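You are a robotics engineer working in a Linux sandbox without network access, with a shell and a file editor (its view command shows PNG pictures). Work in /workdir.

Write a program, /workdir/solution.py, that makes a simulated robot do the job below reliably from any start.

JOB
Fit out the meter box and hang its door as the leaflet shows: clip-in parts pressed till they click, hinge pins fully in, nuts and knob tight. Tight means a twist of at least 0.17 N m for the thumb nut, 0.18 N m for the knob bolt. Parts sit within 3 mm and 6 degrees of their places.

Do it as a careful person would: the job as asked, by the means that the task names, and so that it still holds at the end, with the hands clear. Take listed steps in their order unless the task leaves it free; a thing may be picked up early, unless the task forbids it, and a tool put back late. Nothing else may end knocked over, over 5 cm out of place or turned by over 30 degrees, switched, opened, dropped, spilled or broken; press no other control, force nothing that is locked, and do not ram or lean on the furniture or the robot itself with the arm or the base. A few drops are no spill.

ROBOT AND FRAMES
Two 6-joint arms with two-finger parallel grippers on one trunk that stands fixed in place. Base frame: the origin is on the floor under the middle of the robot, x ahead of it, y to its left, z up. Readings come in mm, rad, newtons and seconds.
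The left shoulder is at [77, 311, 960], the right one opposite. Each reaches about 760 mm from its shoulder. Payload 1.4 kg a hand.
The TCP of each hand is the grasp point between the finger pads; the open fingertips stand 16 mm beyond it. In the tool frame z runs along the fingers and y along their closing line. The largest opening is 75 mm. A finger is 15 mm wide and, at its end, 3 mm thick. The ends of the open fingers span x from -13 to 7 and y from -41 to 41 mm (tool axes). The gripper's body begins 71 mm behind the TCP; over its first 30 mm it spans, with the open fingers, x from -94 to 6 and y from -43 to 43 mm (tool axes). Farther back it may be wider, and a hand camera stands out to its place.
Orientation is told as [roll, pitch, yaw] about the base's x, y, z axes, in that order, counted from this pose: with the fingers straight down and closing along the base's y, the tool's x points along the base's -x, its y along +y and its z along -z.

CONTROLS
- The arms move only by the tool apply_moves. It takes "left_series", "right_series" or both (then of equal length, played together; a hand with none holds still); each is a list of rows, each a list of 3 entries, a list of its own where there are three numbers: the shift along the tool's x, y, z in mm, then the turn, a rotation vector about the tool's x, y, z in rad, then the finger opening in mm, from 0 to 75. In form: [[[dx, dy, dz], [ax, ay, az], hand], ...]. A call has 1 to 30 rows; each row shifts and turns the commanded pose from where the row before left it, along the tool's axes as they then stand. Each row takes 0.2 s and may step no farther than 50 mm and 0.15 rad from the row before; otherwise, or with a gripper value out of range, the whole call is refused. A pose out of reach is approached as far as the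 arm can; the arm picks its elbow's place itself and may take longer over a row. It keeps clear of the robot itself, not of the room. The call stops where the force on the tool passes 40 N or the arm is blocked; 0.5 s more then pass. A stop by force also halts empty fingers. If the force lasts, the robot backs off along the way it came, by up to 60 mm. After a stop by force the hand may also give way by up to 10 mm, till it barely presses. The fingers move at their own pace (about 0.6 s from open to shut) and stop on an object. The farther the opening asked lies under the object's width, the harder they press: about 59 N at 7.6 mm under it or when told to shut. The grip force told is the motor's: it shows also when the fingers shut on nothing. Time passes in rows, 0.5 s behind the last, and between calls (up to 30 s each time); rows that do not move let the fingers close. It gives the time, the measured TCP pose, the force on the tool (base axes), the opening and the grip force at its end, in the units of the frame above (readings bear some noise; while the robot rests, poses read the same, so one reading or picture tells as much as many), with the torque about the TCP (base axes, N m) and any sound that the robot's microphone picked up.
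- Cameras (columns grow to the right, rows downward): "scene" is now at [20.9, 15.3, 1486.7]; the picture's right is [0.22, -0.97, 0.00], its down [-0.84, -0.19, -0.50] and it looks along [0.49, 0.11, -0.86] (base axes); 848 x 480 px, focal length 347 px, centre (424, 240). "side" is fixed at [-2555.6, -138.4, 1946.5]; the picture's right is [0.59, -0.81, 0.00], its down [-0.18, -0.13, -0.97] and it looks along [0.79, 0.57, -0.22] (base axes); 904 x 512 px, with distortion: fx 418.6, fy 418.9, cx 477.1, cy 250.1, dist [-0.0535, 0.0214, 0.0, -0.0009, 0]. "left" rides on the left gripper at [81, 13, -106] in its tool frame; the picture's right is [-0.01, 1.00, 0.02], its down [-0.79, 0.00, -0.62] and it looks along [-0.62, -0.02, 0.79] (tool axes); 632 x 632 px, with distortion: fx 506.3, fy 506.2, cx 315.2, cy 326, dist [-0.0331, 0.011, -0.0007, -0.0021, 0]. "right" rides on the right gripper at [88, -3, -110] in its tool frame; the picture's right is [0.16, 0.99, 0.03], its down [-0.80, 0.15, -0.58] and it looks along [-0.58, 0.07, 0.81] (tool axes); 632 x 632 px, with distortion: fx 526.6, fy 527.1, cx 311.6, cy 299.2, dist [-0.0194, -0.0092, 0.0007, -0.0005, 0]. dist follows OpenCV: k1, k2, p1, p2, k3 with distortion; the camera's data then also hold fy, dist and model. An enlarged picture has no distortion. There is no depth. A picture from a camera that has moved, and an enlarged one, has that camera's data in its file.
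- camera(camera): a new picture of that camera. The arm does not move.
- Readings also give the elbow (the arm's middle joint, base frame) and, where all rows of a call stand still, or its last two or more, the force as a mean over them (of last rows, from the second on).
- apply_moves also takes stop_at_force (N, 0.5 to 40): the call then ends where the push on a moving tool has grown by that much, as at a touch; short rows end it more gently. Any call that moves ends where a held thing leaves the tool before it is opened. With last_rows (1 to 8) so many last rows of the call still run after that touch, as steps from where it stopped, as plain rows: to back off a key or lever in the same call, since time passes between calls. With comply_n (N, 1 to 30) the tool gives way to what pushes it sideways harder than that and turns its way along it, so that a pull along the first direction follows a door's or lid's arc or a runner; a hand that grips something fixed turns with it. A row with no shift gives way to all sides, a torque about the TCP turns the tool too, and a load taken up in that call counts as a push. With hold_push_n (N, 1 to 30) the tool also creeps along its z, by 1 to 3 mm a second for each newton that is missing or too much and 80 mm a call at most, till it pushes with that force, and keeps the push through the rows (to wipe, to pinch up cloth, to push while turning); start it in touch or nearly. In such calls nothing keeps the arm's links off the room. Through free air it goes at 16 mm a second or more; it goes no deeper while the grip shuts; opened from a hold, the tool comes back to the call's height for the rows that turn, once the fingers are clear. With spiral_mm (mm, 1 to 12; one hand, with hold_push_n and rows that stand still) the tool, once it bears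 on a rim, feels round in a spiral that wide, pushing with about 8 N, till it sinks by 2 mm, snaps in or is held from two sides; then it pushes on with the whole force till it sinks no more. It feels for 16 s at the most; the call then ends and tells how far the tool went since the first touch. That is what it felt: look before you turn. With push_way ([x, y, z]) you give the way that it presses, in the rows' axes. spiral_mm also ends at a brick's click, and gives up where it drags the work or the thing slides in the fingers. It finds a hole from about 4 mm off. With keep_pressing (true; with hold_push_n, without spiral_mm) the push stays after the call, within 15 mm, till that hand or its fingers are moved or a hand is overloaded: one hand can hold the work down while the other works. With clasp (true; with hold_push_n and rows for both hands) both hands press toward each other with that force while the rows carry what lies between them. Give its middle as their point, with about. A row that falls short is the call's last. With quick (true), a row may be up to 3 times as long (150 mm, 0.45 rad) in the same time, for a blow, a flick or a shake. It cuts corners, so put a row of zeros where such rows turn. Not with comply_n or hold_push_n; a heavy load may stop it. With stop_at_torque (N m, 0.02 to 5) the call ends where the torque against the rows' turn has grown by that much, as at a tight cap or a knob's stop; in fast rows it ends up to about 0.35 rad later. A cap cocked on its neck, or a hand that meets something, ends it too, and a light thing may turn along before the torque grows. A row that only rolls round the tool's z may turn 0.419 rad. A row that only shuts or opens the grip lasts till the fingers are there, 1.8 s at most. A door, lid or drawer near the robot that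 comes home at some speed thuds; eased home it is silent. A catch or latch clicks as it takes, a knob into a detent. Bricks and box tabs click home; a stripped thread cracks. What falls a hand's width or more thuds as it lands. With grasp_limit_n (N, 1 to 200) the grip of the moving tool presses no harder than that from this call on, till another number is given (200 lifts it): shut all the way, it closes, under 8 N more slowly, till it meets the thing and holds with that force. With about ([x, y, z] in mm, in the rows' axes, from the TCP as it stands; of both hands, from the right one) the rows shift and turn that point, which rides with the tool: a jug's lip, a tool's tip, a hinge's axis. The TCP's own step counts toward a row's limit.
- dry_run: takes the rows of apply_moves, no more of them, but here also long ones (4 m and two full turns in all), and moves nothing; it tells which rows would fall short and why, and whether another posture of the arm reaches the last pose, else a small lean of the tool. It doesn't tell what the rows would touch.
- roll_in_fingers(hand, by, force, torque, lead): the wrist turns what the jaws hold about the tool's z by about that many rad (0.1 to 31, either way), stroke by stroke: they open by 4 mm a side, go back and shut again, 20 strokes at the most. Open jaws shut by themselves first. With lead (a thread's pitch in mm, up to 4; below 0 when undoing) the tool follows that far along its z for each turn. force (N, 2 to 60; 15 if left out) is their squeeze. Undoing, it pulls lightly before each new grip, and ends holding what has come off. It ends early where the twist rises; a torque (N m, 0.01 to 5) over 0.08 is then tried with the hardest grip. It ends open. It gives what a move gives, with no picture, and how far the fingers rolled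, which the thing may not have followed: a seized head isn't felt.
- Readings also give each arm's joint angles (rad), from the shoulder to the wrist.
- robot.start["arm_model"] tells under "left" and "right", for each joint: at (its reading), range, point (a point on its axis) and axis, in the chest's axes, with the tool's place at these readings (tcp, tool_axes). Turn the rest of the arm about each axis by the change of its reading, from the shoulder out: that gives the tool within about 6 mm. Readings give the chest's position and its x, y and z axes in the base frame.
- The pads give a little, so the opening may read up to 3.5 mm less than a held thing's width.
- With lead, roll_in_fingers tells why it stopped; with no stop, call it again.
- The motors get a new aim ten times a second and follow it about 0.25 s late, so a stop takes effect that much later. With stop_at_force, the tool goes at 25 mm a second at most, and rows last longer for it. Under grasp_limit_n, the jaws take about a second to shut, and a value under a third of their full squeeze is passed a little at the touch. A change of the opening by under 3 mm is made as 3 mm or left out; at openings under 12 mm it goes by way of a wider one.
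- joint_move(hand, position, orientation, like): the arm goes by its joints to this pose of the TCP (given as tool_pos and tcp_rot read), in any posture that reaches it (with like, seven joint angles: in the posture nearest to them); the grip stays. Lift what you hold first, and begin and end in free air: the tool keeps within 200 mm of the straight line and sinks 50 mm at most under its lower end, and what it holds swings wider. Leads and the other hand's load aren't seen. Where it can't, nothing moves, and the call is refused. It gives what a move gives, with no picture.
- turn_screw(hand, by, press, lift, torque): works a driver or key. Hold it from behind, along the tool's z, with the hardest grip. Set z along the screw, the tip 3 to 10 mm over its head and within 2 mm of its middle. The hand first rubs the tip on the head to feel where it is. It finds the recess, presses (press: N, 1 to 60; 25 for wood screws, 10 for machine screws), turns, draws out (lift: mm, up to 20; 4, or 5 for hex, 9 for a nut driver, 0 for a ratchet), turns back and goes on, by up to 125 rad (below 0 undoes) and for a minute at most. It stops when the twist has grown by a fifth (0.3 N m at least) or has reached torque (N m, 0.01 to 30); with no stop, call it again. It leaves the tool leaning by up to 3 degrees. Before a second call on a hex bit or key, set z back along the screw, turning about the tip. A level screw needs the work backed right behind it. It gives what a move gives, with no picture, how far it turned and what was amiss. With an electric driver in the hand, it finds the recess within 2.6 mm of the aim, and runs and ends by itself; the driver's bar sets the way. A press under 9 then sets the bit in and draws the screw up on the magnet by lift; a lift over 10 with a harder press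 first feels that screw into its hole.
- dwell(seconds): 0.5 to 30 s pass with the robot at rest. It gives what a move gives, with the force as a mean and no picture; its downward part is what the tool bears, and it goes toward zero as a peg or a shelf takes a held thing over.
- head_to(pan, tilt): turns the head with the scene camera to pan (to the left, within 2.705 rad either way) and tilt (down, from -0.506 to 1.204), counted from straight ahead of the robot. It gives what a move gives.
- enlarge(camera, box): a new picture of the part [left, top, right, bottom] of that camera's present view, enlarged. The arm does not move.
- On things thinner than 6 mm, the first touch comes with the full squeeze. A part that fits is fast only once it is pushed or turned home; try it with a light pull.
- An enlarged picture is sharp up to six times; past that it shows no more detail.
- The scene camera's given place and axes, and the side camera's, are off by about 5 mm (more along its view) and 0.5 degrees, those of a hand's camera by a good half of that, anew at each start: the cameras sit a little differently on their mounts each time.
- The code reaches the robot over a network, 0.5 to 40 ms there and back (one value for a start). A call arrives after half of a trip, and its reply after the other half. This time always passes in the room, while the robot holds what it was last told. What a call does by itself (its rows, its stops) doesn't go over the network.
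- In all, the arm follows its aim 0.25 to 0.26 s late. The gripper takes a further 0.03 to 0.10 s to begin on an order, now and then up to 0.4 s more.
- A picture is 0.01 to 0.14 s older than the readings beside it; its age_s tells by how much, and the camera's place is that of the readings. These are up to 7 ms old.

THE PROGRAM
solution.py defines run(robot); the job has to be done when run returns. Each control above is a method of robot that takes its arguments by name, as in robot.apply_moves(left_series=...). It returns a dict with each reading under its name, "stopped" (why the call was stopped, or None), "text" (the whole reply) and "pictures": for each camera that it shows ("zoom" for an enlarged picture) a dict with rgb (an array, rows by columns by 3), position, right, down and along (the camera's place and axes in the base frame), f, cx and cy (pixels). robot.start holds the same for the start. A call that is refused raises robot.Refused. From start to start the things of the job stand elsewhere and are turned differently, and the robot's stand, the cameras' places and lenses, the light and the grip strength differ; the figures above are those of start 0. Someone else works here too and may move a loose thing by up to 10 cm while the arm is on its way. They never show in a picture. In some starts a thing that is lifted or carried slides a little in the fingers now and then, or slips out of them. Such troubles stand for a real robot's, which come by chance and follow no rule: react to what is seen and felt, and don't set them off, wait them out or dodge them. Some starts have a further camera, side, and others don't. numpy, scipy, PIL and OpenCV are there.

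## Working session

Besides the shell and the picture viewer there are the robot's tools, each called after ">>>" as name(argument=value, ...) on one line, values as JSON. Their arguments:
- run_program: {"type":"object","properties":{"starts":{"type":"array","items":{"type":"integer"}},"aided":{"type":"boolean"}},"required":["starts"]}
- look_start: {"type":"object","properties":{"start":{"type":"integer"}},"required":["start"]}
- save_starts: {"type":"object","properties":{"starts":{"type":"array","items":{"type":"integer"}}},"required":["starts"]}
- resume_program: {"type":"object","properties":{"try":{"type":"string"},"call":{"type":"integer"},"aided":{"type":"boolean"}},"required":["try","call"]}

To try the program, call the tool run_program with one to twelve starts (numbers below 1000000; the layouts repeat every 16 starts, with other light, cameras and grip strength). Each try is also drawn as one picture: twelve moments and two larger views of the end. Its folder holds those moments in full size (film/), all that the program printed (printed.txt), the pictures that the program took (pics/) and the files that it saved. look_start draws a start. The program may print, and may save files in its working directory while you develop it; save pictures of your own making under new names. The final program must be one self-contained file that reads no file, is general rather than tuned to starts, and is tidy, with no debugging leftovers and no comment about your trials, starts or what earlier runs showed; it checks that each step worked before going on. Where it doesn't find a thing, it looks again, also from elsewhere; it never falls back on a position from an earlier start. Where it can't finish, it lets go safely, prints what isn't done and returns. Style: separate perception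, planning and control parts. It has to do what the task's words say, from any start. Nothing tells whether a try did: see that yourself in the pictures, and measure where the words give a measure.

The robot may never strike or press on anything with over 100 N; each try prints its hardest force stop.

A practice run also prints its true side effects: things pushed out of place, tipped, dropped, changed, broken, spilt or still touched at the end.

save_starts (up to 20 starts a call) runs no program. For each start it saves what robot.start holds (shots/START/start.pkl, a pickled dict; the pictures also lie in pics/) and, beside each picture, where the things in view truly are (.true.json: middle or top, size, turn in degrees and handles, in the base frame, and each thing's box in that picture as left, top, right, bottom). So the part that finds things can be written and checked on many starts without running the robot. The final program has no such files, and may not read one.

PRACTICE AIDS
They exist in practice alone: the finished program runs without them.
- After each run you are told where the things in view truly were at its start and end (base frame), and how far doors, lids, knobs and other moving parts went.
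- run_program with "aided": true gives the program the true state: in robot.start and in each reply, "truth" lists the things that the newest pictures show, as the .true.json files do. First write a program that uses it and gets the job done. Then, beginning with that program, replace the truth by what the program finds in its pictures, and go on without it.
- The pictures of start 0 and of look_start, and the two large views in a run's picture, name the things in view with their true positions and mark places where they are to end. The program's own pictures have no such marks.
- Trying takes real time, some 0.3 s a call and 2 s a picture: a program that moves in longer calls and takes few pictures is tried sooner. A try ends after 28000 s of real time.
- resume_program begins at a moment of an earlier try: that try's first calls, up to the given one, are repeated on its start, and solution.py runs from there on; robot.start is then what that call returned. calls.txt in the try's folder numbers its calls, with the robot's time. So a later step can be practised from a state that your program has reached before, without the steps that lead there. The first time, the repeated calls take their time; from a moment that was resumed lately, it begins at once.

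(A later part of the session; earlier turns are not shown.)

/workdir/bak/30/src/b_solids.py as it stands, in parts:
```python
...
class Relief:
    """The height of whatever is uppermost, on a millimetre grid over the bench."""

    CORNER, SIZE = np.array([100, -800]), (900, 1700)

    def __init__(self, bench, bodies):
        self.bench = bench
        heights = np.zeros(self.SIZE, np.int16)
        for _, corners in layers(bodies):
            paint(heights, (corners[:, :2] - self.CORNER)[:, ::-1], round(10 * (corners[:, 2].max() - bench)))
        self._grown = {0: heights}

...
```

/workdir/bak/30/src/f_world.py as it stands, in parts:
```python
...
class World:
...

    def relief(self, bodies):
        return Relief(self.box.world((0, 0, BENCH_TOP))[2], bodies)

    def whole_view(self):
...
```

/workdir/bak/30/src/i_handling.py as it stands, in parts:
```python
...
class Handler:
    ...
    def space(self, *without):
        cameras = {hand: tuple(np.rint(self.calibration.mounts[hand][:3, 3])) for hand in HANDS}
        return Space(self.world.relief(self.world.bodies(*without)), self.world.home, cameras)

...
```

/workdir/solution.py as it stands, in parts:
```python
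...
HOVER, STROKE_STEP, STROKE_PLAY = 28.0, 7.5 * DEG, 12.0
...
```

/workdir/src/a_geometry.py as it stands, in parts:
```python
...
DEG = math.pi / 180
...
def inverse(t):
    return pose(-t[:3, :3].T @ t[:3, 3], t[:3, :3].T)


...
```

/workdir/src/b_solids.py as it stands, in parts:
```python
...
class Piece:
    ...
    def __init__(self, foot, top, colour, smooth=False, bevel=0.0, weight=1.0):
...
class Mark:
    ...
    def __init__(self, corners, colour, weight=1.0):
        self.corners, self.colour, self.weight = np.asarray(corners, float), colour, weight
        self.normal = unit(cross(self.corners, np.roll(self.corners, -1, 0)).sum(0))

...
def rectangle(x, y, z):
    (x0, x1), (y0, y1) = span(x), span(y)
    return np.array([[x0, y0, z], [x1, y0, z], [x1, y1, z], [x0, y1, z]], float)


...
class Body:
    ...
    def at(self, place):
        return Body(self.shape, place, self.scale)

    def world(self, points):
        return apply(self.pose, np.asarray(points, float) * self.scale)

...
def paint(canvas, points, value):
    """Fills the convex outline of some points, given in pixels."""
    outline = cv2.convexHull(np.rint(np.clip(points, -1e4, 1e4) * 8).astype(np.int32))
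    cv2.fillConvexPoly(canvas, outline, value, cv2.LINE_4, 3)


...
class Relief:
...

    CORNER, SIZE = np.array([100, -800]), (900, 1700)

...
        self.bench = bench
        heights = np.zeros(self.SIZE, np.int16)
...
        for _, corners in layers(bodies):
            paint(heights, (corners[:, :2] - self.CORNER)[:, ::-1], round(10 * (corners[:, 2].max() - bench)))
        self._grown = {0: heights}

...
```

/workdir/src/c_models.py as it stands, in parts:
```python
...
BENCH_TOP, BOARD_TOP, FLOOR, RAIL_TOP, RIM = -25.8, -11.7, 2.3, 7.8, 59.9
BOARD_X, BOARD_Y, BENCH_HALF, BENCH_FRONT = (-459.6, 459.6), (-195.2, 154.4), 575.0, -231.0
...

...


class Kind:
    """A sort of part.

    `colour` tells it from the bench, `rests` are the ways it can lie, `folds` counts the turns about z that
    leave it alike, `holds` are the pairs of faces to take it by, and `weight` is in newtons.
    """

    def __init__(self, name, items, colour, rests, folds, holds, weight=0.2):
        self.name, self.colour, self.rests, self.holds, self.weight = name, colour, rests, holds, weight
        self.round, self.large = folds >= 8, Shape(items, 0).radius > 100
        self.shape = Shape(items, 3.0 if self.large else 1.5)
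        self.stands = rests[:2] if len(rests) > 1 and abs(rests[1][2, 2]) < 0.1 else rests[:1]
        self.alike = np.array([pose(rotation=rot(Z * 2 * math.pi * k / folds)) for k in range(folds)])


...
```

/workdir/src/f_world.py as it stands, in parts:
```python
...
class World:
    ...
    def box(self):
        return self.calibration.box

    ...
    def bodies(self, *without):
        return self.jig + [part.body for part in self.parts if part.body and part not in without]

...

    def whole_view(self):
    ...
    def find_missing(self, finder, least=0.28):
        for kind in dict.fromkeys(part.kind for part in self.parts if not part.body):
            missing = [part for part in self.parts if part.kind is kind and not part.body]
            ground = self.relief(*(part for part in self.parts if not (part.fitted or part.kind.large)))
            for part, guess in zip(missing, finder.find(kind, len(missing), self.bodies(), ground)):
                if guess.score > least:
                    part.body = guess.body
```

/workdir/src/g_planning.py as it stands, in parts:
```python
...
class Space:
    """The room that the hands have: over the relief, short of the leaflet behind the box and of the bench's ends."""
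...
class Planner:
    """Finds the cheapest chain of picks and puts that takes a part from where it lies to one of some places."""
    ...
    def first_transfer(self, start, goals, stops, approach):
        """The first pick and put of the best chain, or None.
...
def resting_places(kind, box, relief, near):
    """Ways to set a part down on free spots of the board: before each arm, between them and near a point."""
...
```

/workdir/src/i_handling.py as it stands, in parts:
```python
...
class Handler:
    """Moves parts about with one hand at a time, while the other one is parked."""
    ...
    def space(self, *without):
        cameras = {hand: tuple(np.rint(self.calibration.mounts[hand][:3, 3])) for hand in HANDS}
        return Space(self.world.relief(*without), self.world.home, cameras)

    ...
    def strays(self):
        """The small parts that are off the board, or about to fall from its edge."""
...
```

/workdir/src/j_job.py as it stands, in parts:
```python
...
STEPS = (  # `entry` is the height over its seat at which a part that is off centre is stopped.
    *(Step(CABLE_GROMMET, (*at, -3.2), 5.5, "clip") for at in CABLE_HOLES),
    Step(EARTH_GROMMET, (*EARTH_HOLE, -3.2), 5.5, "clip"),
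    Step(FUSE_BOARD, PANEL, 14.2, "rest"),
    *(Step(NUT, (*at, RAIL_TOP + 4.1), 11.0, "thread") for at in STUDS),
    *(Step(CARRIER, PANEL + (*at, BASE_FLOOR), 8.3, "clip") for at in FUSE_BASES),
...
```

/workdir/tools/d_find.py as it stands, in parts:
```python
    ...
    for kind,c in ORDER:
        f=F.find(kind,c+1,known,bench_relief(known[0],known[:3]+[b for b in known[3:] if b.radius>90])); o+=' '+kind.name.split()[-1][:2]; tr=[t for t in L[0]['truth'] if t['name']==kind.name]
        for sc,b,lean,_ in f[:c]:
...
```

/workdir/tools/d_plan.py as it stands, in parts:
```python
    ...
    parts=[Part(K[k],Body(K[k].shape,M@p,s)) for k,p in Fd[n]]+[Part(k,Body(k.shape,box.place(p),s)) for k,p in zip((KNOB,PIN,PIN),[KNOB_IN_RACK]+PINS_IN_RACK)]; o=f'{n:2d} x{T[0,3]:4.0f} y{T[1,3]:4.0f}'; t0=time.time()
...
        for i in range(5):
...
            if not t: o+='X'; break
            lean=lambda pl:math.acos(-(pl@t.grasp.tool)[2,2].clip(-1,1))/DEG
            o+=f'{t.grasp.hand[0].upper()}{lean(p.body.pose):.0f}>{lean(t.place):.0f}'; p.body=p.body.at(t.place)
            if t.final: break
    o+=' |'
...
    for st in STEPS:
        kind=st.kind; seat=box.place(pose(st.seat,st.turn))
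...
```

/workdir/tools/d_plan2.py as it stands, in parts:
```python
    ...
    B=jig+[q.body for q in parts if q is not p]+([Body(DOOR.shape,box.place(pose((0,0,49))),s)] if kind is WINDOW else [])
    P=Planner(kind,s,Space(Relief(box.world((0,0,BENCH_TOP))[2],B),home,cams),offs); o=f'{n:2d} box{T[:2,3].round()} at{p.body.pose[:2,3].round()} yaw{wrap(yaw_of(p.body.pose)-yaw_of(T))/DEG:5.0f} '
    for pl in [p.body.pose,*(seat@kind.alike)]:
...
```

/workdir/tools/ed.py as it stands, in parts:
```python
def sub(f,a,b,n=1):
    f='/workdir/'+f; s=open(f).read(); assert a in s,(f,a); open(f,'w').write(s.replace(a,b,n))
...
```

View /tmp/s.jpg

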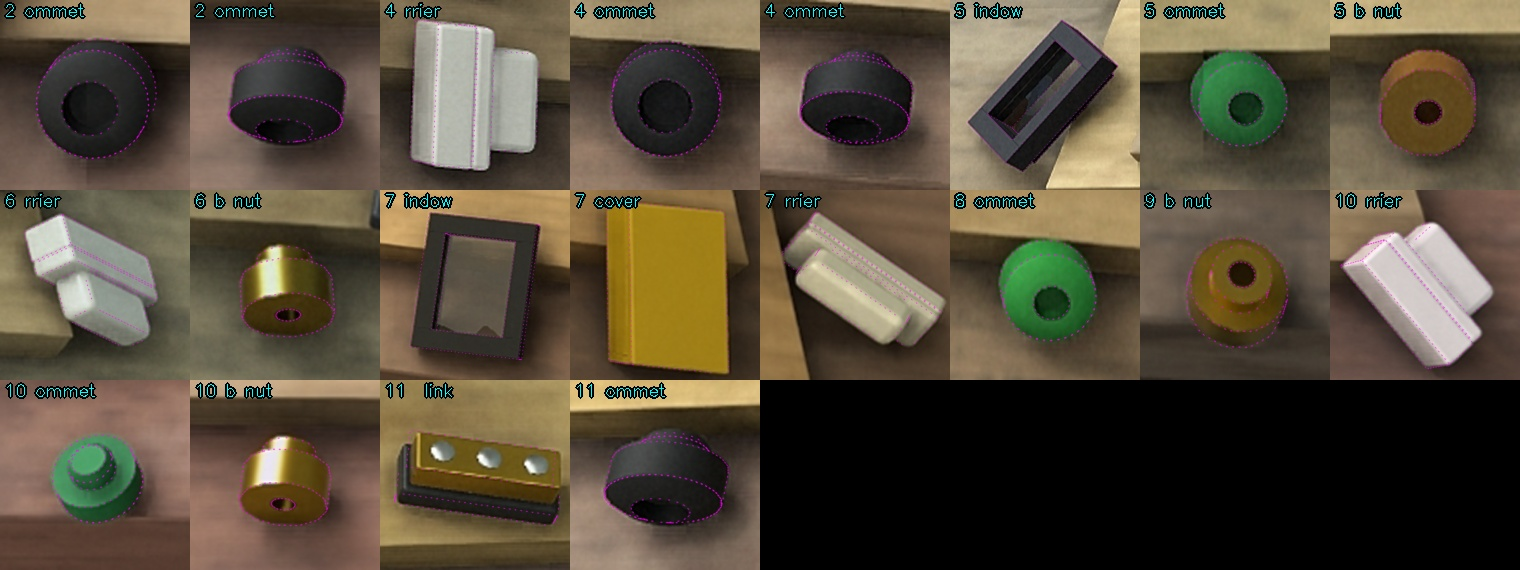

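```bash
cd /workdir/tools; python3 - <<'E'
from ed import *
f='src/b_solids.py'
sub(f,'''"""The height of whatever is uppermost, on a millimetre grid over the bench."""''','''"""The height of whatever is uppermost, on a millimetre grid over the bench; `void` is the gap in front of it."""''')
sub(f,'def __init__(self, bench, bodies):','def __init__(self, bench, void, bodies):')
sub(f,'''        heights = np.zeros(self.SIZE, np.int16)
''','''        heights = np.zeros(self.SIZE, np.int16)
        paint(heights, (void[:, :2] - self.CORNER)[:, ::-1], -1000)
''')
f='src/c_models.py'
sub(f,'''

class Kind:''','''

def bench_relief(home, bodies):
    """The relief of some bodies on the bench; `home` is the box as it first stood there."""
    void = home.world(rectangle(3000, (BENCH_FRONT - 800, BENCH_FRONT - 45), BENCH_TOP))
    return Relief(void[0, 2], void, bodies)


class Kind:''')
sub('src/f_world.py','''    def relief(self, bodies):
        return Relief(self.box.world((0, 0, BENCH_TOP))[2], bodies)
''','''    def relief(self, *without):
        return bench_relief(self.home, self.bodies(*without))
''')
sub('src/f_world.py','self.relief(self.bodies(*(part for part in self.parts if not (part.fitted or part.kind.large))))','self.relief(*(part for part in self.parts if not (part.fitted or part.kind.large)))')
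sub('src/i_handling.py','self.world.relief(self.world.bodies(*without))','self.world.relief(*without)')
sub('tools/d_plan.py','Relief(box.world((0,0,BENCH_TOP))[2],','bench_relief(home,')
sub('tools/d_find.py','Relief(T[2,3]+BENCH_TOP*s,','bench_relief(known[0],')
sub('tools/d_plan.py','''    for st in STEPS:''','''    jig0=[b.at(home.pose) for b in jig]
    for p in parts: p.body=p.body.at(inverse(M)@p.body.pose)
    class H: world=type('W',(),dict(box=home,parts=parts))
    for p in Handler.strays(H):
        rel=bench_relief(home,jig0+[q.body for q in parts if q is not p]); P=Planner(p.kind,s,Space(rel,home,cams),offs); o+=' '+p.kind.name.split()[-1][:2]+':'
        for i in range(5):
            pl=resting_places(p.kind,home,rel,p.body.middle); t=P.first_transfer(p.body.pose,[x for x in pl if x[2,2]>.9],pl,HOVER*Z)
            if not t: o+='X'; break
            lean=lambda pl:math.acos(-(pl@t.grasp.tool)[2,2].clip(-1,1))/DEG
            o+=f'{t.grasp.hand[0].upper()}{lean(p.body.pose):.0f}>{lean(t.place):.0f}'; p.body=p.body.at(t.place)
            if t.final: break
    o+=' |'
    for p in parts: p.body=p.body.at(M@p.body.pose)
    for st in STEPS:''')
E
export OMP_NUM_THREADS=1; (python d_find.py > /tmp/f1.txt 2>&1 &  python d_plan.py > /tmp/p2.txt 2>&1; wait); cat /tmp/f1.txt;  cat /tmp/p2.txt | sed 's/|.*//'; grep -c X /tmp/p2.txt
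```

```text
 0 do 58|- bo 62|- me 63|4 wi 68|- sw 75|10 co 77|- ca 66 63 59|5 li 64|- gr 75 70|- gr 80|- nu 73 65|- 15s
 1 do 54|6 bo 69|- me 58|- wi 74|- sw 61|24 co 72|- ca 67 63 57|- li 61|9 gr 74 57|21 gr 77|- nu 78 70|- 14s
 2 do 62|- bo 67|- me 64|-1 wi 75|- sw 53|26 co 80|- ca 61 58 53|- li 62|- gr 48 43|- gr 80|- nu 75 64|- 15s
 3 do 55|- bo 64|- me 57|- wi 73|- sw 60|33 co 88|- ca 74 61 56|-12 li 55|- gr 73 62|- gr 77|- nu 72 64|- 15s
 4 do 53|- bo 64|- me 61|14 wi 83|- sw 69|21 co 74|- ca 64 63 57|-14 li 60|- gr 49 48(!-1 t37/44)|19 gr 75|- nu 76 71|- 13s
 5 do 59|- bo 69|- me 54|14 wi 64|- sw 63|23 co 74|- ca 69 60 52|- li 66|- gr 77 75|- gr 63|- nu 71 70|- 14s
 6 do 53|5 bo 50|- me 55|- wi 55|- sw 64|24 co 74|- ca 69 59 47|- li 55|8 gr 73 57|-4 gr 73|- nu 61 28(!1 t21/90)|- 15s
 7 do 53|6 bo 71|- me 65|- wi 51|- sw 63|35 co 83|- ca 64 54 53|- li 59|- gr 78 65|- gr 77|- nu 77 66|- 14s
 8 do 57|- bo 69|- me 65|- wi 66|- sw 69|28 co 71|- ca 60 54 52|- li 47|- gr 76 76|11 gr 65|- nu 71 58|- 14s
 9 do 51|-9 bo 69|- me 54|- wi 70|- sw 70|19 co 73|- ca 69 68 59|- li 56|-2 gr 76 76|- gr 75|- nu 76 58|- 16s
10 do 56|- bo 64|- me 61|- wi 83|- sw 62|13 co 80|- ca 59 54 53|15 li 55|- gr 75 70|- gr 71(!1 t0/180)|- nu 60 34|- 14s
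11 do 57|- bo 66|- me 64|- wi 79|- sw 69|22 co 65|- ca 71 63 57|- li 61|- gr 63 38|- gr 77|- nu 73 71|- 15s
12 do 45|- bo 63|- me 58|13 wi 68|- sw 71|21 co 82|- ca 58 56 55|13 li 60|- gr 75 69|18 gr 72|- nu 75 63|- 14s
13 do 53|- bo 68|- me 58|5 wi 71|8 sw 59|17 co 78|- ca 65 62 58|9 li 58|- gr 75 73|- gr 75|- nu 80 67|- 15s
14 do 48|- bo 67|- me 55|- wi 80|- sw 55|22 co 78|- ca 61 56 56|- li 56|- gr 76 72|8 gr 77|- nu 75 65|- 15s
15 do 58|- bo 57|- me 65|- wi 73|- sw 64|13 co 76|- ca 67 67 62|- li 65|- gr 75 74|- gr 74|- nu 77 72|- 14s
 0 x 470 y  73 li:R0>0 gr:L7>8 nu:L23>23 
 1 x 471 y -67 ca:L45>45 ca:R15>75 gr:R0>0 gr:L22>23 nu:R7>8 
 2 x 470 y 100 wi:L0>0 ca:R8>8L45>45 gr:L22>23 gr:R52>38 gr:R15>15 nu:L23>23 
 3 x 502 y 134 co:R15>15 ca:R23>68 ca:L23>23R45>45 gr:L7>8 gr:R7>8 nu:R7>8 
 4 x 485 y -26 wi:L0>0 ca:R38>68 gr:L27>15 gr:R67>23 
 5 x 471 y  99 wi:L27>8 gr:R0>0 gr:R25>23 nu:L25>30 
 6 x 508 y  47 ca:R8>82 ca:R67>23 ca:R53>45 gr:L0>0 nu:R7>8 nu:L83>8 
 7 x 470 y  -5 wi:L10>15 co:R25>0 ca:R7>82 ca:R14>45 gr:R0>0 nu:L15>15 
 8 x 470 y 130 wi:L0>0 li:R0>0 gr:L0>0 gr:L33>15 
 9 x 470 y 140 me:L0>0 ca:L23>68 gr:L22>23 nu:R45>45L53>38 
10 x 514 y  70 ca:R28>60 gr:L22>23 gr:R82>8R38>52 nu:R53>38 
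11 x 471 y 158 ca:L47>45 ca:R45>45 gr:L7>8 gr:L52>38 nu:R15>15 
12 x 470 y 172 wi:L0>0 ca:R0>0R45>45 gr:L0>0 nu:L32>30 nu:L7>8 
13 x 492 y 150 ca:R45>45 ca:R23>68 nu:R7>8 nu:L7>8 
14 x 514 y -25 li:R0>0 gr:L30>30 nu:L22>23 nu:R30>30 
15 x 470 y  70 gr:L0>0 nu:R30>30 
0
```

```bash
cd /workdir && wc -l src/*.py exp/*.py && cat mk.sh
```

```text
   181 src/a_geometry.py
   263 src/b_solids.py
   219 src/c_models.py
   268 src/d_fitting.py
   198 src/e_recognise.py
    99 src/f_calibration.py
   211 src/f_world.py
   330 src/g_planning.py
   174 src/h_control.py
   237 src/i_handling.py
   176 src/j_job.py
    38 exp/dev.py
    65 exp/dev2.py
    79 exp/dev3.py
    17 exp/e1.py
    15 exp/e10.py
    46 exp/e2.py
    48 exp/e3.py
    59 exp/e4.py
    24 exp/e5.py
    21 exp/e6.py
    18 exp/e7.py
    10 exp/e8.py
    19 exp/e9.py
     8 exp/f1.py
    23 exp/g1.py
  2846 total
#!/bin/bash
cd /workdir; cat src/*.py ${@/#/exp/} > solution.py; python3 -c "exec(compile(open('solution.py').read(),'solution.py','exec'))"
```

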